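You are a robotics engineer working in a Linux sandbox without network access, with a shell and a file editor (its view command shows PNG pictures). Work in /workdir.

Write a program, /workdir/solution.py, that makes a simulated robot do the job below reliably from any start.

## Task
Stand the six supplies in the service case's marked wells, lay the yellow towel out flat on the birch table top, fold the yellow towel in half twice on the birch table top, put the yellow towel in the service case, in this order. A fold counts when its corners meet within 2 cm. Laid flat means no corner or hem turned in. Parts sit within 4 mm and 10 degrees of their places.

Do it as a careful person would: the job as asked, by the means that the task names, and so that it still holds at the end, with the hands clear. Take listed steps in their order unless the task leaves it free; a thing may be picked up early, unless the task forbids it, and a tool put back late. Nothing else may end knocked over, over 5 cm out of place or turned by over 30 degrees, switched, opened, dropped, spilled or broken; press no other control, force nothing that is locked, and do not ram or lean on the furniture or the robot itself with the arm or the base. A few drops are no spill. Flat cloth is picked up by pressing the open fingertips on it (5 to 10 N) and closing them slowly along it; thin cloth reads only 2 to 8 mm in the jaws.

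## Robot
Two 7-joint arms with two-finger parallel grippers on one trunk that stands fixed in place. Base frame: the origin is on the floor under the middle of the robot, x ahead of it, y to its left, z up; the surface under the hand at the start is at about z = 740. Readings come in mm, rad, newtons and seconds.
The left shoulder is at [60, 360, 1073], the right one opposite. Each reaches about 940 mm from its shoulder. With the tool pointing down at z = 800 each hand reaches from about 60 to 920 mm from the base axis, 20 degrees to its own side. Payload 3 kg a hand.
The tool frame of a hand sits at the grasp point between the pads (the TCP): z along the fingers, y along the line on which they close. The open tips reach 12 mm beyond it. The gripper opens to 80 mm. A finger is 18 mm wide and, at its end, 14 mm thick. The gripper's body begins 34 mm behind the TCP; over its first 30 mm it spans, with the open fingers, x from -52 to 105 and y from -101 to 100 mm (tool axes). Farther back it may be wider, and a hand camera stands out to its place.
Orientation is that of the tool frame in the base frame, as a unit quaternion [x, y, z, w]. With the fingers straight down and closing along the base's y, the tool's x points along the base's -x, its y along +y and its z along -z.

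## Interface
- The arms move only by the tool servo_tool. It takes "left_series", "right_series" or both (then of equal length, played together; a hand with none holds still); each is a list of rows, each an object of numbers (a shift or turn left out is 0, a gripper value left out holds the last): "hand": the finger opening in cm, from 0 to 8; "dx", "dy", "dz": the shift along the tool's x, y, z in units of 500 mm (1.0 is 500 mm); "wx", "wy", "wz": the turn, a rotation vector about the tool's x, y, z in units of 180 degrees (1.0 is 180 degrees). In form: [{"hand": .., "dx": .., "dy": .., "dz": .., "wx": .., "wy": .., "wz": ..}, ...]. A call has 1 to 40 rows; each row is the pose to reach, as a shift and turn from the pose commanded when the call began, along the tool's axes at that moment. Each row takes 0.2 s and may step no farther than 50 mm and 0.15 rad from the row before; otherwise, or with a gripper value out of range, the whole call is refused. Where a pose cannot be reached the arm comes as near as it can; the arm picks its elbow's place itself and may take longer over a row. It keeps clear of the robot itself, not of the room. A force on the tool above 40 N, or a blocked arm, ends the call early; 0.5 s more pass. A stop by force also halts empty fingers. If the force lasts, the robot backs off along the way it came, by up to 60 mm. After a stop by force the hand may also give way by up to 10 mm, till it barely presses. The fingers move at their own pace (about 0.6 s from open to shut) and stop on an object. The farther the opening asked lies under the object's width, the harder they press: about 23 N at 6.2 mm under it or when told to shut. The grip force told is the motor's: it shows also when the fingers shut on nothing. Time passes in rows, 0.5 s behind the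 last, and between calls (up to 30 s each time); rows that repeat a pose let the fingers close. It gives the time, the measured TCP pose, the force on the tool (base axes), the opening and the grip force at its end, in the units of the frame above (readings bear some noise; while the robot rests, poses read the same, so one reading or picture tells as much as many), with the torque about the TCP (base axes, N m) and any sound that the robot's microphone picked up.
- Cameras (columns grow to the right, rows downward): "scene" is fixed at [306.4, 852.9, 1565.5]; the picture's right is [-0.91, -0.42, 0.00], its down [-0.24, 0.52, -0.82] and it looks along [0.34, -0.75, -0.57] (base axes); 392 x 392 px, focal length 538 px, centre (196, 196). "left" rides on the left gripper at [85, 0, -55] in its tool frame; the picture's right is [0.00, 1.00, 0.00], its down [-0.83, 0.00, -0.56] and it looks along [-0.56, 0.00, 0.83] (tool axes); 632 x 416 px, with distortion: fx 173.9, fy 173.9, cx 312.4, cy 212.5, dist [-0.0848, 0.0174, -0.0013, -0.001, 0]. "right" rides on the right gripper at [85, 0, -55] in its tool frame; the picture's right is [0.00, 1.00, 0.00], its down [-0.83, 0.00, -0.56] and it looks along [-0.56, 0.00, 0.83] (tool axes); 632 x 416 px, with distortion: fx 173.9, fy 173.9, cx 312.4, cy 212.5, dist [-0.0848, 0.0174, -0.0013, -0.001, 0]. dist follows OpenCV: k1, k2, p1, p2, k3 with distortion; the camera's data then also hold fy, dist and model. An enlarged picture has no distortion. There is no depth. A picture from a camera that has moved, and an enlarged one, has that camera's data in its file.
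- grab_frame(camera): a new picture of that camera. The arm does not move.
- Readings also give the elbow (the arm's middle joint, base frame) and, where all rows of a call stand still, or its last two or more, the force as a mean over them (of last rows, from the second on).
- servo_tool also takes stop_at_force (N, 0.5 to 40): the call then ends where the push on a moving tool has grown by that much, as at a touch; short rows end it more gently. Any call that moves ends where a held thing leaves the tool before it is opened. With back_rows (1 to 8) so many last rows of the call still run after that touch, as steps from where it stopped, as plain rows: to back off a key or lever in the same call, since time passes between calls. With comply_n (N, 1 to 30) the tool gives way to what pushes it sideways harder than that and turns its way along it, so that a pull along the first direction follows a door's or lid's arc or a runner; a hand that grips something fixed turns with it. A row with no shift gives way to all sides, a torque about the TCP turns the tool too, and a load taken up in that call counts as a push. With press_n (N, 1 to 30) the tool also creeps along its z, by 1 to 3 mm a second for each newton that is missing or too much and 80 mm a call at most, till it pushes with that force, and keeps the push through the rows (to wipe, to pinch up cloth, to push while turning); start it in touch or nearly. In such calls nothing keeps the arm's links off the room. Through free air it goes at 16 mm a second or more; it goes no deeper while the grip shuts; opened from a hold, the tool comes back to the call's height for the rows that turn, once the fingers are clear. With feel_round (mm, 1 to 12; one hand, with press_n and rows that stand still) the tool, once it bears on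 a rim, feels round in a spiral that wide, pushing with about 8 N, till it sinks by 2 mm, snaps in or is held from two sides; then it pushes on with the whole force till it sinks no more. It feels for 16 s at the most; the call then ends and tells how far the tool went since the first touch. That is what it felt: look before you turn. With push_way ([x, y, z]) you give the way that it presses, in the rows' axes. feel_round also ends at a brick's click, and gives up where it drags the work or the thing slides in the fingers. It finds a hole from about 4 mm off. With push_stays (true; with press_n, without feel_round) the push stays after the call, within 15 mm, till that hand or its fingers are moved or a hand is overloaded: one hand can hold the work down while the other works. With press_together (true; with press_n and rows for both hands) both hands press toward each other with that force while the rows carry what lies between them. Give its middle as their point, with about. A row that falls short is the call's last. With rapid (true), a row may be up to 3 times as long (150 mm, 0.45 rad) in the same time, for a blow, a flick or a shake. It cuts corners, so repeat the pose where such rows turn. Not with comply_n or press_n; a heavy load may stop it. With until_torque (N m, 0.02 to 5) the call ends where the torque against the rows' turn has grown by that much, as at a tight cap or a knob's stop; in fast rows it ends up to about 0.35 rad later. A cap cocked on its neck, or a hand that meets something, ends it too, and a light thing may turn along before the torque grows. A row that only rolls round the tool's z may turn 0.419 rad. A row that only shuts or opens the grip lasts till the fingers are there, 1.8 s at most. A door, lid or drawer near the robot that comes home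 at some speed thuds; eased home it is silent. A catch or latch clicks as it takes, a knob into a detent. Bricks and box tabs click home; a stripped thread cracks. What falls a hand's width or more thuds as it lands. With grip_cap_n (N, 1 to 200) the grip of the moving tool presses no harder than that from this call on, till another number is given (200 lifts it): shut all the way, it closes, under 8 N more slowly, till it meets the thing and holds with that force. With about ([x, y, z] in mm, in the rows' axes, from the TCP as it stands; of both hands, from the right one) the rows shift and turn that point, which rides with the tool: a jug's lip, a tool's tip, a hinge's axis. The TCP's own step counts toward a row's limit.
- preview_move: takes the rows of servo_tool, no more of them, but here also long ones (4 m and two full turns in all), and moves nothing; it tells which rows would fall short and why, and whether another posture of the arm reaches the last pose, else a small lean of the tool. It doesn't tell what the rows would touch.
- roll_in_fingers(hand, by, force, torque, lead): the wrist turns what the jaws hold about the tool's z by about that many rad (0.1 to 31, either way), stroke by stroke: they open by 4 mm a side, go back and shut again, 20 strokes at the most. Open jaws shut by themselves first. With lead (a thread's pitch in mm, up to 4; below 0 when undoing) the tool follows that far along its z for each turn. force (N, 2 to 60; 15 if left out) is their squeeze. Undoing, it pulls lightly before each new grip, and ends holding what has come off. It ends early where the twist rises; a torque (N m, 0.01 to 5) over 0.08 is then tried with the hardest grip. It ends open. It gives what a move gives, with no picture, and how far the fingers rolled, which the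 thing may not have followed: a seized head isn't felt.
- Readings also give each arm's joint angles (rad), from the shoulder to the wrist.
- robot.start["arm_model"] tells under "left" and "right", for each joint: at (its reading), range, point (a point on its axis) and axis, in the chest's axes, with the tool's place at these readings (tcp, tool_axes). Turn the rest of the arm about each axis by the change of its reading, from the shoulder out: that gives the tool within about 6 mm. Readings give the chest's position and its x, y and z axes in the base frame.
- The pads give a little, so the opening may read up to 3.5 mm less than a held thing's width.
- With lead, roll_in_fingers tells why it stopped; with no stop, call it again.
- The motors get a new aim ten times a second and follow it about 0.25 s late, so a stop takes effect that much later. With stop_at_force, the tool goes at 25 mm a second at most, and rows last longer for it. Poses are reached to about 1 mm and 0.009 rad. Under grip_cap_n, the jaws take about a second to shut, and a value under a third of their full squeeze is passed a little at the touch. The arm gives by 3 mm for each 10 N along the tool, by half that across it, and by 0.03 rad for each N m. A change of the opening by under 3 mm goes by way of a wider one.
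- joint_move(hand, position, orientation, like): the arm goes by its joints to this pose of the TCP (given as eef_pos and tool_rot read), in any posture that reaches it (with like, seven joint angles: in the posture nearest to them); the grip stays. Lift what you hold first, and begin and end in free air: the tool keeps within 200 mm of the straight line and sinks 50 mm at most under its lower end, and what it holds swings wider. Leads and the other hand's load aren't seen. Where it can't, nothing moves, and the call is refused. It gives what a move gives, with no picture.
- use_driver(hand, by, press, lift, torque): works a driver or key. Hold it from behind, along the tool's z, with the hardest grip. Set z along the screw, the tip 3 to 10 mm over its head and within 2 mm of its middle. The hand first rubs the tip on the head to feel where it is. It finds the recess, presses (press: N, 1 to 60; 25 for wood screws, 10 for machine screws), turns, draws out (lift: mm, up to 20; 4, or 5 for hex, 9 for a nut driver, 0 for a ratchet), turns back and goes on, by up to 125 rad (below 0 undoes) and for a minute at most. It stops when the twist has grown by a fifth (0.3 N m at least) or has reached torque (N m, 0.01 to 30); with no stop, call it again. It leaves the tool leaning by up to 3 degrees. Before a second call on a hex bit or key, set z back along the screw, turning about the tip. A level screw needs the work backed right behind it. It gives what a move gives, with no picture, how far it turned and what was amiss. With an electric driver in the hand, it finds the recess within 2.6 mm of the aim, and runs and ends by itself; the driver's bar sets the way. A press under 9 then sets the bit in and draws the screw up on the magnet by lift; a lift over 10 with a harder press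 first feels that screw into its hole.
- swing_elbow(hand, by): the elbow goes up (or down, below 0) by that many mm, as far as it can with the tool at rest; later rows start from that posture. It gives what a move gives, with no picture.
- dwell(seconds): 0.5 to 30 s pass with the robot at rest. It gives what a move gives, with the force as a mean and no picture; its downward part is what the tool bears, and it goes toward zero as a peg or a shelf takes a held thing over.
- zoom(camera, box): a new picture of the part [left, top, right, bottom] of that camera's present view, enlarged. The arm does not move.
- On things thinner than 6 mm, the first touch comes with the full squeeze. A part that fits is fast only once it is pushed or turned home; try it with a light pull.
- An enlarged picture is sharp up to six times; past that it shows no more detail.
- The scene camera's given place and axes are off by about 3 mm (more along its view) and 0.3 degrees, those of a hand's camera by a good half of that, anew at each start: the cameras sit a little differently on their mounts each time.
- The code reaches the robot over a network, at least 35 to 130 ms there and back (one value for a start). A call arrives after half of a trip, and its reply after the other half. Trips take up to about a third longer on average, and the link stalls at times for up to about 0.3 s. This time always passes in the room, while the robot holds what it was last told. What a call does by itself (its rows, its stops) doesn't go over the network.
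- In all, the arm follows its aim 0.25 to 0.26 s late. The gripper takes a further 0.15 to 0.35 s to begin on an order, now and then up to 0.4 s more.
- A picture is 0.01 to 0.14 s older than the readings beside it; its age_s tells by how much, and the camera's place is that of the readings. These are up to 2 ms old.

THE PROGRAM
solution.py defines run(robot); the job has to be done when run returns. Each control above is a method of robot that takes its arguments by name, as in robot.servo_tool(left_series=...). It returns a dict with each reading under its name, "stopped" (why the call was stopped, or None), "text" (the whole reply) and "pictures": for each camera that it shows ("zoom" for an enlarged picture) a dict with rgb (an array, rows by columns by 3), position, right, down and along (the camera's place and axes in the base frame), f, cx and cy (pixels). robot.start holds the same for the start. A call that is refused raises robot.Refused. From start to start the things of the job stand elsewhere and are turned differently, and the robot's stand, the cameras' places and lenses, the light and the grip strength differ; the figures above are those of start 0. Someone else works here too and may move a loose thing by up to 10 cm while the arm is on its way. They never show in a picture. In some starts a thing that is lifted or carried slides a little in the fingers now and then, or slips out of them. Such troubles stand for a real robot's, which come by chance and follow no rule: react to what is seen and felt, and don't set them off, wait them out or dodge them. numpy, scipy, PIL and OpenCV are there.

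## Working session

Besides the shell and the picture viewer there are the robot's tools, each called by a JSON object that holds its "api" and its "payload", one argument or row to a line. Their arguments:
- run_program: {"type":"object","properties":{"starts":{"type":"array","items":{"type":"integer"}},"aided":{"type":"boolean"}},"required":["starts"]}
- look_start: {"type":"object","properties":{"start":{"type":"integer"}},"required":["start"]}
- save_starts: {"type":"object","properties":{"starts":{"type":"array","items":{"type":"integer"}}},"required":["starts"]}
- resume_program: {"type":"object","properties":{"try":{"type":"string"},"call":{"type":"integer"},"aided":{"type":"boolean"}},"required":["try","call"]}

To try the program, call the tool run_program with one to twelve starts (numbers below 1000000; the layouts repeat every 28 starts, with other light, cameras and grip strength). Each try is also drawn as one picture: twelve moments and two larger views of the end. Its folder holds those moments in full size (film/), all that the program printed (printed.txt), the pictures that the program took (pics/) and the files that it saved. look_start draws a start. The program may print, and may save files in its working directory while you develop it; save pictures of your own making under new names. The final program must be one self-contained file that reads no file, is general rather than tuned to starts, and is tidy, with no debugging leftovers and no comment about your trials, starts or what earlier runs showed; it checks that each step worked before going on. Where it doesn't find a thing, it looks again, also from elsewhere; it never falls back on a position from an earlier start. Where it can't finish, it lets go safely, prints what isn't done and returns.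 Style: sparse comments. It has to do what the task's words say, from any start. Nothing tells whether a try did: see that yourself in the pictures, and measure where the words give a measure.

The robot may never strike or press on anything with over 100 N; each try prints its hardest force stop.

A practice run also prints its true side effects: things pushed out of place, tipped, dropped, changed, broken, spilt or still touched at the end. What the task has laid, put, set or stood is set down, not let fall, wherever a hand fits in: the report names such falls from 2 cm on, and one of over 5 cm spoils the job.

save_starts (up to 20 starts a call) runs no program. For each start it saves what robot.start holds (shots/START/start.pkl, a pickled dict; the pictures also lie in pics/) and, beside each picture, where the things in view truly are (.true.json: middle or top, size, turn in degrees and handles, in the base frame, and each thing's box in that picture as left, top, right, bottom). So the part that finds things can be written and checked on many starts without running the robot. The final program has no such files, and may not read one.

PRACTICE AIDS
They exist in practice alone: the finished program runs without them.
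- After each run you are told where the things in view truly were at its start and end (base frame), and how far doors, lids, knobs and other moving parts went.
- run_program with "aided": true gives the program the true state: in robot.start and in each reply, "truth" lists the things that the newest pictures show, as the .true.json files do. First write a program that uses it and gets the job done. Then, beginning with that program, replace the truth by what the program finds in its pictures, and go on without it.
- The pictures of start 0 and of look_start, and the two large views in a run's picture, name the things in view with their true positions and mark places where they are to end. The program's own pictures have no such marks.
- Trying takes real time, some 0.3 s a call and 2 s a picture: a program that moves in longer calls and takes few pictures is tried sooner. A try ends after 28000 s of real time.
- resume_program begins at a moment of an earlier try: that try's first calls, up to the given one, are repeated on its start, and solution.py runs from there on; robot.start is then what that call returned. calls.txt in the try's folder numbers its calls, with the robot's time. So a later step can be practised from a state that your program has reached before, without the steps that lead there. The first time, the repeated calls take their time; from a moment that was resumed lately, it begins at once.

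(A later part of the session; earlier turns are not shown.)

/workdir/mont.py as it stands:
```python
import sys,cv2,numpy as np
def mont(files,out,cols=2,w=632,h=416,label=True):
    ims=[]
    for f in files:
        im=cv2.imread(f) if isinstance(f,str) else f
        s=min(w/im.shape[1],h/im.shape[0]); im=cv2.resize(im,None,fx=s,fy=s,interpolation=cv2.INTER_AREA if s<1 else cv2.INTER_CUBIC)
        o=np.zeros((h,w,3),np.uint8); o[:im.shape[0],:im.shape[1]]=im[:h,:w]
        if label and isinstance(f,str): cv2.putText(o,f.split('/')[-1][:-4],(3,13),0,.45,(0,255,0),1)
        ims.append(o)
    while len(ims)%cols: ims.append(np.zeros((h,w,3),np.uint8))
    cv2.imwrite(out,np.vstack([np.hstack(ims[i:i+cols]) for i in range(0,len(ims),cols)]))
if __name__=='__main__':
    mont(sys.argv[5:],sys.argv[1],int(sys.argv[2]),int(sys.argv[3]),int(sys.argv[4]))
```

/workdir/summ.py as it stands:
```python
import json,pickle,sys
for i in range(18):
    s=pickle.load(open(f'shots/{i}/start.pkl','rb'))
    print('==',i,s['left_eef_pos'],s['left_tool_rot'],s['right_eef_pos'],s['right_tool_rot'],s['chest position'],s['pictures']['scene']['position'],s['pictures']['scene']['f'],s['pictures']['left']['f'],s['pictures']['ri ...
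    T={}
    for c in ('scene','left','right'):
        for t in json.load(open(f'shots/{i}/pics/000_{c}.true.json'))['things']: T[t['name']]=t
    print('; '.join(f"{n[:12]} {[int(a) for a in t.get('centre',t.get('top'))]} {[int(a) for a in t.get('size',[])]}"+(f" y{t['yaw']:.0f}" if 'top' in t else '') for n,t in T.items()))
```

```bash
cd /workdir && cat src/a_motion.py && cat src/dbg.py && cat src/e0.py && cat src/e3.py && cat src/e4.py && cat last.sh
```

```text
"""Packs the service case: six supplies into their wells, then the towel, spread out and folded twice."""
import itertools

import cv2
import numpy as np
from scipy import ndimage, optimize
from scipy.spatial.transform import Rotation as Rot

HANDS = ("left", "right")
OTHER = {"left": "right", "right": "left"}
SIDE = {"left": 1.0, "right": -1.0}
UP = np.array([0.0, 0.0, 1.0])
TIP = 12.3


class Failed(Exception):
    pass


def vec(*parts):
    return np.hstack(parts).astype(float)


def norm(v):
    return np.linalg.norm(v, axis=-1)


def unit(v):
    v = np.asarray(v, float)
    return v / np.maximum(norm(v), 1e-9)[..., None]


def heading(v):
    return float(np.degrees(np.arctan2(v[1], v[0])))


def toward(deg):
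    return np.array([np.cos(np.radians(deg)), np.sin(np.radians(deg))])


def wrap(deg, period=360.0):
    return (deg + period / 2) % period - period / 2


def ori(yaw=0.0, pitch=0.0, roll=0.0):
    """Tool axes: fingers down, leaning by pitch toward the heading yaw; the camera is behind them."""
    return Rot.from_euler("ZYX", [yaw, -pitch, roll], degrees=True).as_matrix() @ np.diag([-1.0, 1.0, -1.0])


def turn_between(a, b):
    return Rot.from_matrix(a.T @ b).as_rotvec()


def blend(a, b, t):
    return a[0] + t * (b[0] - a[0]), a[1] @ Rot.from_rotvec(t * turn_between(a[1], b[1])).as_matrix()


class Rig:
    """Moves to poses given in the base frame, on top of the robot's relative rows."""

    def __init__(self, robot):
        self.robot = robot
        self.last = robot.start
        self.aim = {h: self.pose(h) for h in HANDS}

    def pose(self, hand):
        return vec(self.last[hand + "_eef_pos"]), Rot.from_quat(self.last[hand + "_tool_rot"]).as_matrix()

    def at(self, hand):
        return self.pose(hand)[0]

    def gap(self, hand):
        return self.last[hand + "_finger_gap"]

    def joints(self, hand):
        return vec(self.last[hand + "_joint angles"])

    def force(self, hand):
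        return vec(self.last.get(hand + "_mean force") or self.last[hand + "_wrist_force"])

    def rows(self, hand, track):
        p0, r0 = self.aim[hand]
        rows = []
        for p, r, gap in track:
            step = vec(r0.T @ (p - p0) / 500, turn_between(r0, r) / np.pi)
            rows.append(dict(zip(("dx", "dy", "dz", "wx", "wy", "wz"), map(float, step))))
            if gap is not None:
                rows[-1]["hand"] = float(np.clip(gap / 10, 0, 8))
        return rows

    def play(self, tracks, **options):
        """Runs lists of (position, axes, opening); returns why they stopped early, or None."""
        count = max(len(t) for t in tracks.values())
        for first in range(0, count, 40):
            part = {h: t[first:first + 40] for h, t in tracks.items()}
            self.last = self.robot.servo_tool(**{h + "_series": self.rows(h, t) for h, t in part.items()}, **options)
            stopped = self.last["stopped"]
            for hand, track in part.items():
                self.follow(hand, track[-1][:2], bool(stopped) or "press_n" in options or "comply_n" in options)
            if stopped:
                return stopped
        return None

    def follow(self, hand, aim, lost):
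        p, r = self.pose(hand)
        p = p - 0.25 * UP * self.force(hand)[2] * (abs(self.force(hand)[2]) > 2.5)
        off, twist = norm(p - aim[0]), norm(turn_between(aim[1], r))
        shift = 1.0 if lost or off > 3 else 0.25
        self.aim[hand] = (aim[0] + shift * (p - aim[0]), blend(aim, (p, r), 1.0 if twist > 0.02 else 0.2)[1])

    def path(self, ways, step=40.0, turn=0.13, hold=0, **options):
        """Moves the hands together through their waypoints (position, axes, opening); None keeps a value."""
        now = {h: self.aim[h] for h in ways}
        tracks = {h: [] for h in ways}
        for k in range(max(len(w) for w in ways.values())):
            goals = {}
            for hand, way in ways.items():
                p, r, gap = way[min(k, len(way) - 1)]
                goals[hand] = (now[hand][0] if p is None else vec(p), now[hand][1] if r is None else r, gap)
            count = int(np.ceil(max(max(norm(g[0] - now[h][0]) / step, norm(turn_between(now[h][1], g[1])) / turn, 1)
                                    for h, g in goals.items())))
            for hand, goal in goals.items():
                tracks[hand] += [(*blend(now[hand], goal, (i + 1) / count), goal[2]) for i in range(count)]
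                now[hand] = goal[:2]
        return self.play({h: t + t[-1:] * hold for h, t in tracks.items()}, **options)

    def go(self, goals, **options):
        return self.path({h: [g] for h, g in goals.items()}, **options)

    def move(self, hand, p=None, r=None, gap=None, **options):
        return self.go({hand: (p, r, gap)}, **options)

    def shift(self, hand, by, **options):
        return self.move(hand, self.aim[hand][0] + by, **options)

    def wait(self, seconds):
        self.last = self.robot.dwell(seconds=seconds)


import time, pickle
_log = open('log.txt', 'w')
def log(*a): print(*a, file=_log, flush=True)
def thing(rep, name):
    for t in rep.get('truth', []):
        if t['name'] == name: return t
def brief(g, h):
    r = g.last
    return f"t={r['time_s']} p={r[h+'_eef_pos']} F={g.force(h)} gap={r[h+'_finger_gap']} gf={r[h+'_grasp_force']} {(r['stopped'] or '')[:90]}"
def tws(g):
    t = thing(g.last, 'yellow towel')
    return t and f"own={[[int(a) for a in k] for k in t['own_corners']]} open={t['lies_open']} top={t['top_z']} " + str({k: v for k, v in t.items() if k not in ('name', 'centre', 'corners', 'own_corners', 'lies_open', 'top_z')} or '')
def own(g): return np.array(thing(g.last, 'yellow towel')['own_corners'])
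class Spy:
    def __init__(s, robot):
        s._r = robot; s.start = robot.start; s.Refused = robot.Refused; s.n = 0; s.truth = robot.start.get('truth')
    def __getattr__(s, name):
        f = getattr(s._r, name)
        def call(**kw):
            try: rep = f(**kw)
            except s._r.Refused as e:
                log('   REFUSED', name, e); raise
            s.n += 1
            s.truth = rep.get('truth') or s.truth
            if name not in ('zoom', 'grab_frame', 'preview_move'):
                extra = [l for l in rep['text'].split('\n') if l and not l.startswith(('left_', 'right_', 'chest', 'time_s', 'left joints', 'right joints', 'stops so far'))]
                if extra: log(f'   [{s.n}]', ' | '.join(extra)[:330])
            return rep
        return call
def proj(c, P):
    Q = (np.atleast_2d(P) - c['position']) @ np.array([c['right'], c['down'], c['along']]).T
    x, y = Q[:, 0] / Q[:, 2], Q[:, 1] / Q[:, 2]
    return np.c_[x * c['f'] + c['cx'], y * c['f'] + c['cy']]
def peek(g, h, P, yaw=0, pitch=0, dist=170, half=45):
    R = ori(yaw, pitch)
    p = vec(P) - dist * R @ [-0.563, 0, 0.826] - R @ [85, 0, -55]
    g.move(h, p, R, 80)
    g.robot.zoom(camera=h, box=[int(312 - 1.5 * half), 212 - half, int(312 + 1.5 * half), 212 + half])
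def pinch(g, h, xy, R, gap=56, f=6, z=757, cap=6):
    g.path({h: [([xy[0], xy[1], 800], R, gap), ([xy[0], xy[1], z], R, gap)]}, grip_cap_n=200)
    for i in range(4):
        g.move(h, gap=g.gap(h) if i else None, hold=3, press_n=f); log(' press', brief(g, h)); t = g.last['time_s']
        s = g.move(h, gap=0, press_n=f, grip_cap_n=cap); log(' shut', round(g.last['time_s'] - t, 1), brief(g, h))
        if not s: break
    g.move(h, gap=0, grip_cap_n=200); log(' hard', brief(g, h))
def top(g, x=560, y=-190):
    g.move('right', [x, y, 1000], ori(0, -30), 80); log(tws(g))
    g.robot.zoom(camera='right', box=[202, 110, 422, 270])
def bar(g, c, a, w, z, lean, roll=0, gap=None):
    # a: heading from right hand to left hand
    return {h: (vec(vec(c) + SIDE[h] * w * toward(a), z), ori(a + (180 if h == 'left' else 0), lean, roll * SIDE[h]), gap) for h in HANDS}
def seq(g, L, **kw):
    g.path({h: [b[h] for b in L] for h in HANDS}, **kw); log(tws(g))
def run(robot):
    robot = Spy(robot)
    g = Rig(robot)
    K = own(g)[:, :2]
    u = unit(K[0] - K[3] + K[1] - K[2]); v = np.array([-u[1], u[0]])
    S = {'left': (K[3] + K[0]) / 2 - 16 * v, 'right': (K[2] + K[1] + 4 * u) / 2 + 16 * v}
    a = heading(S['left'] - S['right']); w = norm(S['left'] - S['right']) / 2; c = (S['left'] + S['right']) / 2
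    seq(g, [bar(g, c, a, w, 900, 0, 0, 48)])
    for h in HANDS: pinch(g, h, S[h], g.aim[h][1], 48); log(tws(g))
    seq(g, [bar(g, c, a, w, 930, 0), bar(g, [600, -190], 90, w, 925, 0)], step=15, hold=4)
    seq(g, [bar(g, [600, -190], 90, w, 900, 0), bar(g, [480, -190], 90, w, 860, 0)], step=10)
    seq(g, [bar(g, [365, -190], 90, w, 760, 0, 18)], step=10)
    seq(g, [bar(g, [365, -190], 90, w, 760, 0, 18, 30)], hold=1)
    seq(g, [bar(g, [360, -190], 90, w, 810, 0, 0, 30), bar(g, [400, -190], 90, w, 900, 0, 0, 30)], step=15)
    g.move('left', [450, 150, 950], ori(-150))
    top(g, 500)
    K = own(g)[:, :2]
    A, B = (K[0] + K[3]) / 2, (K[1] + K[2]) / 2; a = heading(A - B) - 90; m = (A + B) / 2
    c = m - 76 * toward(a); w = 58
    b = bar(g, c, a, w, 830, 15, 0, 52)
    g.go({'right': b['right']}); g.go({'left': b['left']})
    for h in HANDS: pinch(g, h, b[h][0], b[h][1], 52, 8, 759); log(tws(g))
    for h in HANDS: robot.zoom(camera=h, box=[62, 60, 562, 340])
    seq(g, [bar(g, c, a, w, 925, 15)], step=15, hold=3)
    seq(g, [bar(g, [620, -190], 90, w, 920, 15)], step=15, turn=0.08, hold=4)
    seq(g, [bar(g, [620, -190], 90, w, 900, 15), bar(g, [500, -190], 90, w, 860, 15)], step=10)
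    seq(g, [bar(g, [385, -190], 90, w, 763, 15, 18)], step=10)
    seq(g, [bar(g, [385, -190], 90, w, 763, 15, 18, 30)], hold=1)
    seq(g, [bar(g, [380, -190], 90, w, 810, 15, 0, 30), bar(g, [400, -190], 90, w + 50, 900, 0, 0, 30)], step=15)
    g.move('left', [450, 150, 950], ori(-90))
    top(g, 500)
def run(robot):
    robot = Spy(robot)
    g = Rig(robot)
    h = 'left'
    g.move('right', [400, -420, 950], ori(0))
    g.move(h, [490, -100, 850], ori(-179), 52)
    for y, f, lean, cap, depth in ((-90, 3, 0, 6, 14), (-140, 8, 0, 200, 14), (-190, 15, 0, 200, 14), (-240, 25, 0, 200, 14), (-280, 8, -12, 7, 14), (-165, 15, 12, 200, 14), (-115, 8, 0, 7, 45), (-215, 8, 0, 7, 3)):
        K0 = own(g); x = np.interp(y, [K0[1][1], K0[0][1]], [K0[1][0], K0[0][0]]) - depth
        R = ori(-179, lean)
        g.path({h: [([x, y, 790], R, 52), ([x, y, 759], R, 52)]}, grip_cap_n=200)
        for i in range(4):
            g.move(h, gap=g.gap(h) if i else None, hold=4, press_n=f)
            if not g.move(h, gap=0, press_n=f, grip_cap_n=cap): break
        K = own(g) - K0
        log(f, lean, depth, 'top', K[0][1], K[1][1], 'bottom', K[3][1], K[2][1], brief(g, h))
        robot.zoom(camera=h, box=[232, 215, 392, 320])
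        for i in range(3):
            if not g.move(h, gap=54, grip_cap_n=200): break
        g.shift(h, 30 * UP); log(tws(g))
cd /workdir; date; d=$(ls -d runs/* | tail -1); echo $d; cut -c1-${2:-260} $d/log.txt; python3 mont.py v/a.png ${1:-2} ${3:-632} ${4:-416} $(ls $d/pics/*.png | grep -v /000_)
```

View /workdir/start0/pics/000_scene.png

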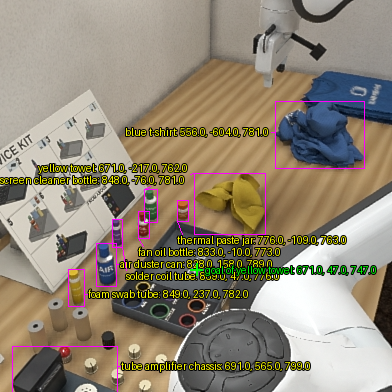

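{"api": "resume_program", "payload": {
  "try": "017_start2",
  "call": 116,
  "aided": true
}}

```text
start 2: the program ran to its end; ended at 339 s after 50 calls; force stops 1, the hardest at 40 N; side effects: none; picture: runs/018_start2/film.png
truly, at the start (base frame, mm): air duster can middle [805.0, 205.0, 789.0], turned -64.0 degrees; screen cleaner bottle middle [754.0, 69.0, 781.0], turned 169.0 degrees; foam swab tube middle [799.0, 270.0, 782.0], turned -26.0 degrees; thermal paste jar middle [711.0, -44.0, 763.0], turned -108.0 degrees; fan oil bottle middle [814.0, 135.0, 773.0], turned -86.0 degrees; solder coil tube middle [792.0, 16.0, 776.0], turned -65.0 degrees; yellow towel middle [572.0, -133.0, 759.0], its own corners [[688.0, -130.0, 744.0], [641.0, -169.0, 741.0], [538.0, -218.0, 741.0], [514.0, -4.0, 741.0]], 29% lying open; birch table top top [661.0, 65.0, 740.0], turned 90.0 degrees; service case top [621.0, 97.0, 747.0], turned 90.0 degrees; tube shield middle [739.0, 355.0, 771.0], turned -90.0 degrees; service case middle [621.0, 140.0, 756.0], turned -90.0 degrees; fuse cap middle [683.0, 355.0, 753.0], turned -90.0 degrees; amplifier knob middle [627.0, 355.0, 749.0], turned -110.0 degrees; amplifier knob middle [571.0, 355.0, 749.0], turned -65.0 degrees; tube shield middle [795.0, 355.0, 771.0], turned -90.0 degrees; amplifier knob middle [627.0, 415.0, 749.0], turned -30.0 degrees
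truly, at the end (base frame, mm): air duster can middle [805.0, 205.0, 789.0], turned -64.0 degrees; screen cleaner bottle middle [754.0, 69.0, 781.0], turned 169.0 degrees; foam swab tube middle [799.0, 270.0, 782.0], turned -26.0 degrees; thermal paste jar middle [711.0, -44.0, 763.0], turned -108.0 degrees; fan oil bottle middle [814.0, 135.0, 773.0], turned -86.0 degrees; solder coil tube middle [792.0, 16.0, 776.0], turned -65.0 degrees; yellow towel middle [469.0, -187.0, 744.0], its own corners [[564.0, -54.0, 741.0], [551.0, -321.0, 751.0], [544.0, -328.0, 741.0], [530.0, -37.0, 741.0]], 50% lying open; birch table top top [661.0, 65.0, 740.0], turned 90.0 degrees; service case top [621.0, 97.0, 747.0], turned 90.0 degrees; blue t-shirt middle [506.0, -554.0, 781.0], its own corners (two of the hem, then the upper outer ends) [[370.0, -510.0, 742.0], [506.0, -536.0, 741.0], [420.0, -630.0, 743.0], [436.0, -475.0, 741.0]], the middle of its top edge [645.0, -562.0, 749.0], 13% lying open; service case middle [621.0, 140.0, 756.0], turned -90.0 degrees
```

```bash
cd /workdir && bash last.sh 4 200 380 250
```

```text
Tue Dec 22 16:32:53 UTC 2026
runs/018_start2
3 0 14 top -21.0 19.0 bottom -5.0 6.0 t=258.9 p=[497.7, -89.5, 755.4] F=[-0.3 -0.2  3.5] gap=2.7 gf=8.4 
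own=[[512, -26, 742], [521, -319, 757], [513, -340, 741], [507, -29, 741]] open=0.5 top=757.0 
8 0 14 top -22.0 18.0 bottom -22.0 18.0 t=266.5 p=[501.2, -139.6, 755.1] F=[-0.2 -0.6  8.4] gap=11.2 gf=39.9 
own=[[514, -25, 743], [529, -306, 757], [523, -325, 741], [510, -30, 741]] open=0.49 top=757.0 
15 0 14 top -13.0 19.0 bottom -14.0 15.0 t=275.8 p=[510.0, -191.6, 754.8] F=[ 0.5  0.7 14.6] gap=11.1 gf=38.5 
own=[[514, -22, 743], [531, -311, 757], [524, -331, 741], [511, -28, 741]] open=0.5 top=757.0 
25 0 14 top -19.0 18.0 bottom -16.0 19.0 t=285.6 p=[514.5, -243.8, 754.7] F=[-0.3  1.8 25.1] gap=2.6 gf=39.7 
own=[[547, -50, 741], [538, -313, 757], [535, -328, 741], [526, -44, 741]] open=0.48 top=765.0 
8 -12 14 top 4.0 13.0 bottom 3.0 17.0 t=296.9 p=[526.9, -280.9, 756.3] F=[-1.9  1.8  8.8] gap=13.7 gf=8.2 
own=[[547, -47, 741], [544, -318, 753], [537, -332, 741], [525, -41, 741]] open=0.48 top=770.0 
15 12 14 top -28.0 3.0 bottom -14.0 4.0 t=308.8 p=[530.8, -167.3, 755.3] F=[-1.   2.3 15.8] gap=5.8 gf=5.6 
own=[[558, -58, 741], [548, -315, 755], [542, -327, 741], [527, -38, 741]] open=0.49 top=758.0 
8 0 45 top -19.0 -4.0 bottom -21.0 -3.0 t=324.0 p=[511.5, -115.2, 754.8] F=[ 0.3 -0.3  6.6] gap=13.4 gf=8.8 
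own=[[560, -54, 741], [548, -319, 754], [541, -330, 741], [529, -37, 741]] open=0.49 top=758.0 
8 0 3 top 0.0 15.0 bottom 0.0 16.0 t=335.0 p=[550.4, -217.0, 753.8] F=[-1.3 -0.3  6.7] gap=13.2 gf=5.6 
own=[[564, -54, 741], [551, -321, 751], [544, -328, 741], [530, -37, 741]] open=0.5 top=758.0 
```

View /workdir/v/a.png

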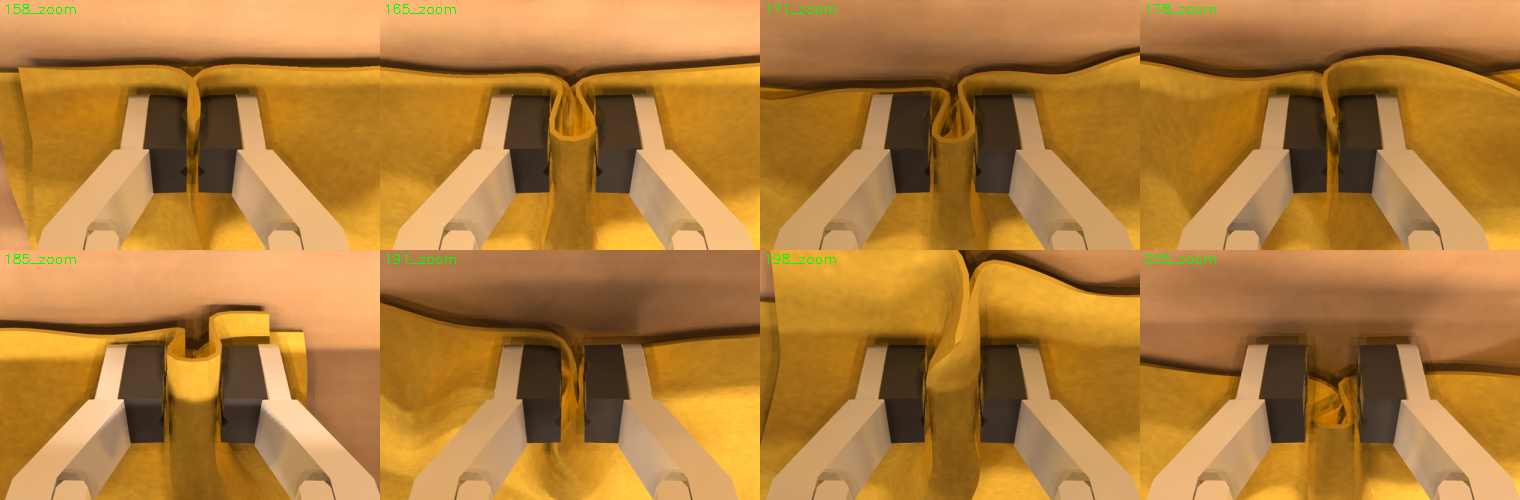

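```bash
cd /workdir
for d in runs/*; do echo $d $(ls $d/pics | grep png | grep -v ^000_ | tr '\n' ' '); done; python3 summ.py | head -60
```

```text
runs/002_start2 002_left.png 003_zoom.png 004_right.png 005_zoom.png 006_zoom.png 007_zoom.png 015_left.png 016_zoom.png 017_right.png
runs/003_start2 014_zoom.png 016_zoom.png 020_left.png 021_zoom.png 022_right.png 025_scene.png
runs/004_start2 034_zoom.png 052_left.png 053_scene.png
runs/005_start2 035_zoom.png 059_left.png 060_scene.png 066_zoom.png 071_zoom.png
runs/006_start2 036_zoom.png 057_left.png 064_zoom.png 069_zoom.png
runs/007_start2 036_zoom.png
runs/008_start2 043_zoom.png 046_zoom.png 048_zoom.png 055_zoom.png 058_zoom.png 060_zoom.png 067_zoom.png 070_zoom.png 072_zoom.png
runs/009_start2 054_left.png 060_zoom.png 065_zoom.png
runs/010_start2 069_zoom.png 079_zoom.png 084_zoom.png 093_zoom.png 097_zoom.png 099_zoom.png
runs/011_start2 103_zoom.png 105_zoom.png 109_zoom.png 123_zoom.png 125_zoom.png 128_zoom.png
runs/012_start2 134_zoom.png 142_zoom.png 152_zoom.png 161_zoom.png 169_zoom.png 178_zoom.png 187_zoom.png 196_zoom.png 204_zoom.png 210_zoom.png
runs/013_start2 141_zoom.png 142_zoom.png 145_zoom.png 146_zoom.png 151_zoom.png
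runs/014_start2 145_zoom.png 146_zoom.png 149_zoom.png 150_zoom.png 155_zoom.png
runs/015_start2 163_zoom.png 166_zoom.png 173_zoom.png 176_zoom.png
runs/016_start2
runs/017_start2 151_zoom.png 164_zoom.png 165_zoom.png 176_zoom.png
runs/018_start2 158_zoom.png 165_zoom.png 171_zoom.png 178_zoom.png 185_zoom.png 191_zoom.png 198_zoom.png 205_zoom.png
== 0 [372.8, 640.1, 1007.0] [0.0, 1.0, 0.0, 0.0] [627.5, -303.4, 1072.9] [0.0, 1.0, 0.0, 0.0] [-0.1, -0.1, 1072.8] [ 306.4  852.9 1565.5] 538.5 173.9 173.9 (416, 632, 3) (392, 392, 3)
air duster c [828, 158, 789] [35, 35, 98]; screen clean [848, -76, 781] [30, 30, 82]; foam swab tu [849, 237, 782] [21, 21, 85]; thermal past [776, -109, 763] [27, 27, 46]; fan oil bott [833, -10, 773] [24, 24, 66]; solder coil  [869, 47, 776] [18, 18, 72]; yellow towel [671, -217, 762] []; birch table  [711, 15, 740] [2280, 830] y90; service case [671, 47, 747] [197, 194] y90; tube amplifi [691, 565, 799] [300, 190, 119]; preamp tube [699, 777, 782] [22, 22, 57]; blue t-shirt [556, -604, 781] []
== 1 [546.3, 30.3, 1050.0] [0.0, 1.0, 0.0, 0.0] [464.8, -313.3, 991.5] [0.0, 1.0, 0.0, 0.0] [0.2, 0.0, 1073.0] [ 306.4 -745.7 1426.7] 442.0 173.9 173.9 (416, 632, 3) (392, 392, 3)
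air duster c [819, 12, 789] [35, 35, 98]; screen clean [790, -180, 781] [30, 30, 82]; foam swab tu [765, 86, 782] [21, 21, 85]; thermal past [769, -75, 763] [27, 27, 46]; fan oil bott [810, -236, 773] [24, 24, 66]; solder coil  [829, -76, 776] [18, 18, 72]; yellow towel [598, -334, 763] []; birch table  [661, -135, 740] [2280, 830] y90; service case [621, -60, 756] [290, 200, 33]; amplifier kn [627, 215, 749] [21, 21, 19]; fuse cap [683, 155, 753] [24, 24, 27]; tube shield [739, 155, 771] [29, 28, 63]
== 2 [646.4, 253.5, 1053.2] [0.0, 1.0, 0.0, 0.0] [561.8, -253.4, 1067.4] [0.0, 1.0, 0.0, 0.0] [-0.1, 0.1, 1073.1] [ 467.6   -9.8 1708.9] 477.9 173.9 173.9 (416, 632, 3) (392, 392, 3)
air duster c [805, 205, 789] [35, 35, 98]; screen clean [754, 69, 781] [30, 30, 82]; foam swab tu [799, 270, 782] [21, 21, 85]; thermal past [711, -44, 763] [27, 27, 46]; fan oil bott [814, 135, 773] [24, 24, 66]; solder coil  [792, 16, 776] [18, 18, 72]; yellow towel [572, -133, 759] []; birch table  [661, 65, 740] [2280, 830] y90; service case [621, 140, 756] [290, 200, 33]; tube shield [795, 355, 771] [29, 28, 63]; fuse cap [683, 355, 753] [24, 24, 27]; amplifier kn [627, 415, 749] [21, 21, 19]
== 3 [499.3, 250.2, 1073.4] [0.0, 1.0, 0.0, 0.0] [537.8, -213.5, 1038.8] [0.0, 1.0, 0.0, 0.0] [-0.0, -0.0, 1072.9] [ 448.7  663.1 1501.7] 406.6 173.9 173.9 (416, 632, 3) (392, 392, 3)
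air duster c [809, 240, 789] [35, 35, 98]; screen clean [820, 2, 781] [30, 30, 82]; foam swab tu [793, 318, 782] [21, 21, 85]; thermal past [778, 113, 763] [27, 27, 46]; fan oil bott [739, -26, 773] [24, 24, 66]; solder coil  [786, 182, 776] [18, 18, 72]; yellow towel [585, -127, 759] []; birch table  [661, 115, 740] [2280, 830] y90; service case [621, 190, 756] [290, 200, 33]; amplifier kn [627, 465, 749] [21, 21, 19]; blue t-shirt [506, -504, 781] []; fuse cap [683, 405, 753] [24, 24, 27]
== 4 [641.4, 178.7, 988.1] [0.0, 1.0, 0.0, 0.0] [441.9, -263.0, 1083.9] [0.0, 1.0, 0.0, 0.0] [-0.2, 0.0, 1072.9] [ 442.9 -649.6 1428.4] 538.5 173.9 173.9 (416, 632, 3) (392, 392, 3)
air duster c [796, -143, 789] [35, 35, 98]; screen clean [811, 134, 781] [30, 30, 82]; foam swab tu [826, 222, 782] [21, 21, 85]; thermal past [760, 75, 763] [27, 27, 46]; fan oil bott [777, 15, 773] [24, 24, 66]; solder coil  [784, -43, 776] [18, 18, 72]; yellow towel [615, -237, 760] []; birch table  [661, 15, 740] [2280, 830] y90; service case [621, 90, 756] [290, 200, 33]; tube shield [795, 305, 771] [29, 28, 63]; fuse cap [683, 305, 753] [24, 24, 27]; amplifier kn [627, 365, 749] [21, 21, 19]
== 5 [574.1, 321.5, 1072.6] [0.0, 1.0, 0.0, 0.0] [522.2, -169.2, 1066.7] [0.0, 1.0, 0.0, 0.0] [0.2, -0.1, 1072.9] [ 262.1  663.5 1324.7] 397.3 173.9 173.9 (416, 632, 3) (392, 392, 3)
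air duster c [768, 193, 789] [35, 35, 98]; screen clean [823, -56, 781] [30, 30, 82]; foam swab tu [828, 239, 782] [21, 21, 85]; thermal past [830, 113, 763] [27, 27, 46]; fan oil bott [823, 173, 773] [24, 24, 66]; solder coil  [769, -114, 776] [18, 18, 72]; yellow towel [572, -147, 760] []; birch table  [661, 65, 740] [2280, 830] y90; service case [621, 140, 756] [290, 200, 33]; amplifier kn [627, 415, 749] [21, 21, 19]; fuse cap [683, 355, 753] [24, 24, 27]; tube shield [739, 355, 771] [29, 28, 63]
== 6 [486.0, 217.3, 1082.9] [-0.001, 1.0, 0.0, 0.0] [495.7, -214.8, 1052.0] [0.0, 1.0, 0.0, 0.0] [0.1, 0.0, 1073.1] [ 183.   607.5 1324.8] 395.5 173.9 173.9 (416, 632, 3) (392, 392, 3)
air duster c [688, -60, 789] [35, 35, 98]; screen clean [823, 18, 781] [30, 30, 82]; foam swab tu [757, 268, 782] [21, 21, 85]; thermal past [825, 129, 763] [27, 27, 46]; fan oil bott [821, 239, 773] [24, 24, 66]; solder coil  [776, 163, 776] [18, 18, 72]; yellow towel [590, -158, 761] []; birch table  [661, 65, 740] [2280, 830] y90; service case [621, 140, 756] [290, 200, 33]; amplifier kn [627, 415, 749] [21, 21, 19]; fuse cap [683, 355, 753] [24, 24, 27]; tube shield [739, 355, 771] [29, 28, 63]
== 7 [694.3, 31.6, 993.0] [0.0, 1.0, 0.0, 0.0] [536.2, -415.0, 1010.9] [0.0, 1.0, 0.0, 0.0] [-0.1, -0.0, 1073.0] [ 167.3  832.4 1276.9] 538.5 173.9 173.9 (416, 632, 3) (392, 392, 3)
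air duster c [803, -113, 789] [35, 35, 98]; screen clean [807, -342, 781] [30, 30, 82]; foam swab tu [786, -8, 782] [21, 21, 85]; thermal past [822, 79, 763] [27, 27, 46]; fan oil bott [796, -200, 773] [24, 24, 66]; solder coil  [821, 32, 776] [18, 18, 72]; yellow towel [601, -370, 764] []; birch table  [661, -135, 740] [2280, 830] y90; service case [621, -60, 756] [290, 200, 33]; tube shield [795, 215, 771] [29, 28, 63]; fuse cap [683, 155, 753] [24, 24, 27]; amplifier kn [571, 155, 749] [21, 21, 19]
== 8 [565.3, 228.1, 1037.7] [0.0, 1.0, 0.0, 0.0] [513.0, -284.9, 1010.4] [0.0, 1.0, 0.0, 0.0] [-0.1, -0.0, 1073.0] [ 451.9  165.3 1715.4] 380.8 173.9 173.9 (416, 632, 3) (392, 392, 3)
air duster c [810, 54, 789] [35, 35, 98]; screen clean [812, -43, 781] [30, 30, 82]; foam swab tu [795, 178, 782] [21, 21, 85]; thermal past [771, -136, 763] [27, 27, 46]; fan oil bott [785, 131, 773] [24, 24, 66]; solder coil  [753, 70, 776] [18, 18, 72]; yellow towel [586, -249, 760] []; birch table  [661, -35, 740] [2280, 830] y90; service case [621, -3, 747] [197, 194] y90; amplifier kn [683, 315, 749] [21, 21, 19]; fuse cap [683, 255, 753] [24, 24, 27]; tube shield [739, 255, 771] [29, 28, 63]
== 9 [548.0, 126.0, 1022.4] [0.0, 1.0, 0.0, 0.0] [458.0, -309.5, 1090.5] [0.0, 1.0, 0.0, 0.0] [-0.1, 0.0, 1073.1] [ 238.3 -846.6 1718.1] 538.5 173.9 173.9 (416, 632, 3) (392, 392, 3)
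air duster c [810, -147, 789] [35, 35, 98]; screen clean [790, -53, 781] [30, 30, 82]; foam swab tu [765, 201, 782] [21, 21, 85]; thermal past [778, 102, 763] [27, 27, 46]; fan oil bott [825, 153, 773] [24, 24, 66]; solder coil  [761, 10, 776] [18, 18, 72]; yellow towel [636, -295, 765] []; birch table  [661, -35, 740] [2280, 830] y90; service case [621, 40, 756] [290, 200, 33]; amplifier kn [627, 315, 749] [21, 21, 19]; fuse cap [683, 255, 753] [24, 24, 27]; tube shield [739, 255, 771] [29, 28, 63]
== 10 [504.1, 377.6, 1010.9] [0.0, 1.0, 0.0, 0.0] [575.6, -206.8, 1015.4] [0.0, 1.0, 0.0, 0.0] [-0.2, 0.1, 1072.8] [ 526.2  719.7 1406.5] 508.0 173.9 173.9 (416, 632, 3) (392, 392, 3)
air duster c [810, 206, 789] [35, 35, 98]; screen clean [814, 270, 781] [30, 30, 82]; foam swab tu [824, 341, 782] [21, 21, 85]; thermal past [803, 20, 763] [27, 27, 46]; fan oil bott [767, 271, 773] [24, 24, 66]; solder coil  [827, 154, 776] [18, 18, 72]; yellow towel [619, -157, 762] []; birch table  [661, 115, 740] [2280, 830] y90; service case [621, 190, 756] [290, 200, 33]; amplifier kn [683, 465, 749] [21, 21, 19]; fuse cap [683, 405, 753] [24, 24, 27]
== 11 [477.7, 206.9, 1069.9] [0.0, 1.0, 0.0, 0.0] [585.9, -186.9, 1015.5] [0.0, 1.0, 0.0, 0.0] [-0.1, 0.0, 1073.1] [  70.3 1109.1 1935.1] 538.5 173.9 173.9 (416, 632, 3) (392, 392, 3)
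air duster c [777, 206, 789] [35, 35, 98]; screen clean [828, 16, 781] [30, 30, 82]; foam swab tu [819, 292, 782] [21, 21, 85]; thermal past [821, -70, 763] [27, 27, 46]; fan oil bott [754, 97, 773] [24, 24, 66]; solder coil  [834, 91, 776] [18, 18, 72]; yellow towel [610, -200, 761] []; birch table  [661, 65, 740] [2280, 830] y90; service case [621, 140, 756] [290, 200, 33]; amplifier kn [627, 415, 749] [21, 21, 19]; fuse cap [683, 355, 753] [24, 24, 27]; tube shield [739, 355, 771] [29, 28, 63]
== 12 [441.8, 267.2, 988.6] [0.0, 1.0, 0.0, 0.0] [542.8, -189.9, 1041.0] [-0.001, 1.0, 0.0, 0.0] [0.0, 0.0, 1073.0] [ 458.9  710.  1449.4] 538.5 173.9 173.9 (416, 632, 3) (392, 392, 3)
air duster c [767, 188, 789] [35, 35, 98]; screen clean [771, 78, 781] [30, 30, 82]; foam swab tu [794, 286, 782] [21, 21, 85]; thermal past [788, -18, 763] [27, 27, 46]; fan oil bott [825, 36, 773] [24, 24, 66]; solder coil  [828, 226, 776] [18, 18, 72]; yellow towel [595, -134, 759] []; birch table  [661, 65, 740] [2280, 830] y90; service case [621, 140, 756] [290, 200, 33]; amplifier kn [683, 415, 749] [21, 21, 19]; fuse cap [683, 355, 753] [24, 24, 27]
== 13 [644.2, 255.3, 1063.1] [0.0, 1.0, 0.0, 0.0] [658.8, -226.6, 1058.5] [0.0, 1.0, 0.0, 0.0] [-0.0, -0.0, 1073.0] [-104.9 1463.2 2278.6] 538.5 173.9 173.9 (416, 632, 3) (392, 392, 3)
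air duster c [817, 109, 789] [35, 35, 98]; screen clean [718, -50, 781] [30, 30, 82]; foam swab tu [803, 169, 782] [21, 21, 85]; thermal past [782, 25, 763] [27, 27, 46]; fan oil bott [798, 216, 773] [24, 24, 66]; solder coil  [854, -91, 776] [18, 18, 72]; yellow towel [617, -233, 761] []; birch table  [661, 65, 740] [2280, 830] y90; service case [621, 140, 756] [290, 200, 33]; tube shield [795, 355, 771] [29, 28, 63]; fuse cap [683, 355, 753] [24, 24, 27]; amplifier kn [627, 415, 749] [21, 21, 19]
== 14 [303.1, 702.1, 1051.8] [0.0, 1.0, 0.0, 0.0] [594.2, -107.8, 1032.3] [0.0, 1.0, 0.0, 0.0] [0.1, -0.1, 1073.0] [ 229.9  778.1 1676.1] 527.6 173.9 173.9 (416, 632, 3) (392, 392, 3)
air duster c [766, 233, 789] [35, 35, 98]; screen clean [812, 3, 781] [30, 30, 82]; foam swab tu [786, 292, 782] [21, 21, 85]; thermal past [653, 50, 763] [27, 27, 46]; fan oil bott [819, 344, 773] [24, 24, 66]; solder coil  [821, 173, 776] [18, 18, 72]; yellow towel [613, -76, 764] []; birch table  [661, 165, 740] [2280, 830] y90; service case [621, 197, 747] [197, 194] y90; blue t-shirt [506, -454, 781] []; tube amplifi [641, 715, 799] [300, 190, 119]; amplifier kn [571, 515, 749] [21, 21, 19]
== 15 [347.8, 665.3, 1054.9] [0.0, 1.0, 0.0, 0.0] [625.9, -263.5, 1027.1] [0.0, 1.0, 0.0, 0.0] [-0.2, -0.0, 1073.1] [ 105.7 1047.3 1841.9] 538.5 173.9 173.9 (416, 632, 3) (392, 392, 3)
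air duster c [787, 165, 789] [35, 35, 98]; screen clean [773, 15, 781] [30, 30, 82]; foam swab tu [765, 249, 782] [21, 21, 85]; thermal past [806, -62, 763] [27, 27, 46]; fan oil bott [826, 214, 773] [24, 24, 66]; solder coil  [785, 110, 776] [18, 18, 72]; yellow towel [576, -178, 765] []; birch table  [661, 65, 740] [2280, 830] y90; service case [621, 97, 747] [197, 194] y90; blue t-shirt [506, -554, 781] []; tube amplifi [641, 615, 799] [300, 190, 119]; preamp tube [649, 827, 782] [22, 22, 57]
== 16 [464.7, 239.6, 1088.7] [0.0, 1.0, 0.0, 0.0] [604.6, -256.3, 1079.8] [0.0, 1.0, 0.0, 0.0] [0.1, 0.1, 1073.2] [ 512.2  642.1 1488.5] 402.4 173.9 173.9 (416, 632, 3) (392, 392, 3)
air duster c [814, 136, 789] [35, 35, 98]; screen clean [814, 12, 781] [30, 30, 82]; foam swab tu [778, 296, 782] [21, 21, 85]; thermal past [766, 68, 763] [27, 27, 46]; fan oil bott [754, 150, 773] [24, 24, 66]; solder coil  [800, 195, 776] [18, 18, 72]; yellow towel [609, -172, 759] []; birch table  [661, 65, 740] [2280, 830] y90; service case [621, 140, 756] [290, 200, 33]; amplifier kn [627, 415, 749] [21, 21, 19]; fuse cap [683, 355, 753] [24, 24, 27]; blue t-shirt [506, -554, 781] []
== 17 [644.3, 201.7, 1045.0] [0.0, 1.0, 0.0, 0.0] [557.5, -282.4, 1094.9] [0.0, 1.0, 0.0, 0.0] [0.1, -0.0, 1073.1] [  51.4 -634.7 1148.9] 442.0 173.9 173.9 (416, 632, 3) (392, 392, 3)
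air duster c [778, 57, 789] [35, 35, 98]; screen clean [764, -19, 781] [30, 30, 82]; foam swab tu [800, 178, 782] [21, 21, 85]; thermal past [786, -229, 763] [27, 27, 46]; fan oil bott [784, 117, 773] [24, 24, 66]; solder coil  [812, -78, 776] [18, 18, 72]; yellow towel [605, -268, 765] []; birch table  [661, -35, 740] [2280, 830] y90; service case [621, 40, 756] [290, 200, 33]; tube shield [795, 255, 771] [29, 28, 63]; fuse cap [683, 255, 753] [24, 24, 27]; amplifier kn [627, 315, 749] [21, 21, 19]
```

```bash
cd /workdir && python3 mont.py v/a.png 3 632 416 runs/002_start2/pics/005_zoom.png runs/003_start2/pics/016_zoom.png runs/003_start2/pics/021_zoom.png runs/004_start2/pics/034_zoom.png runs/005_start2/pics/035_zoom.png runs/006_start2/pics/036_zoom.png runs/010_start2/pics/069_zoom.png runs/010_start2/pics/099_zoom.png runs/017_start2/pics/151_zoom.png
```

```text
(no output)
```

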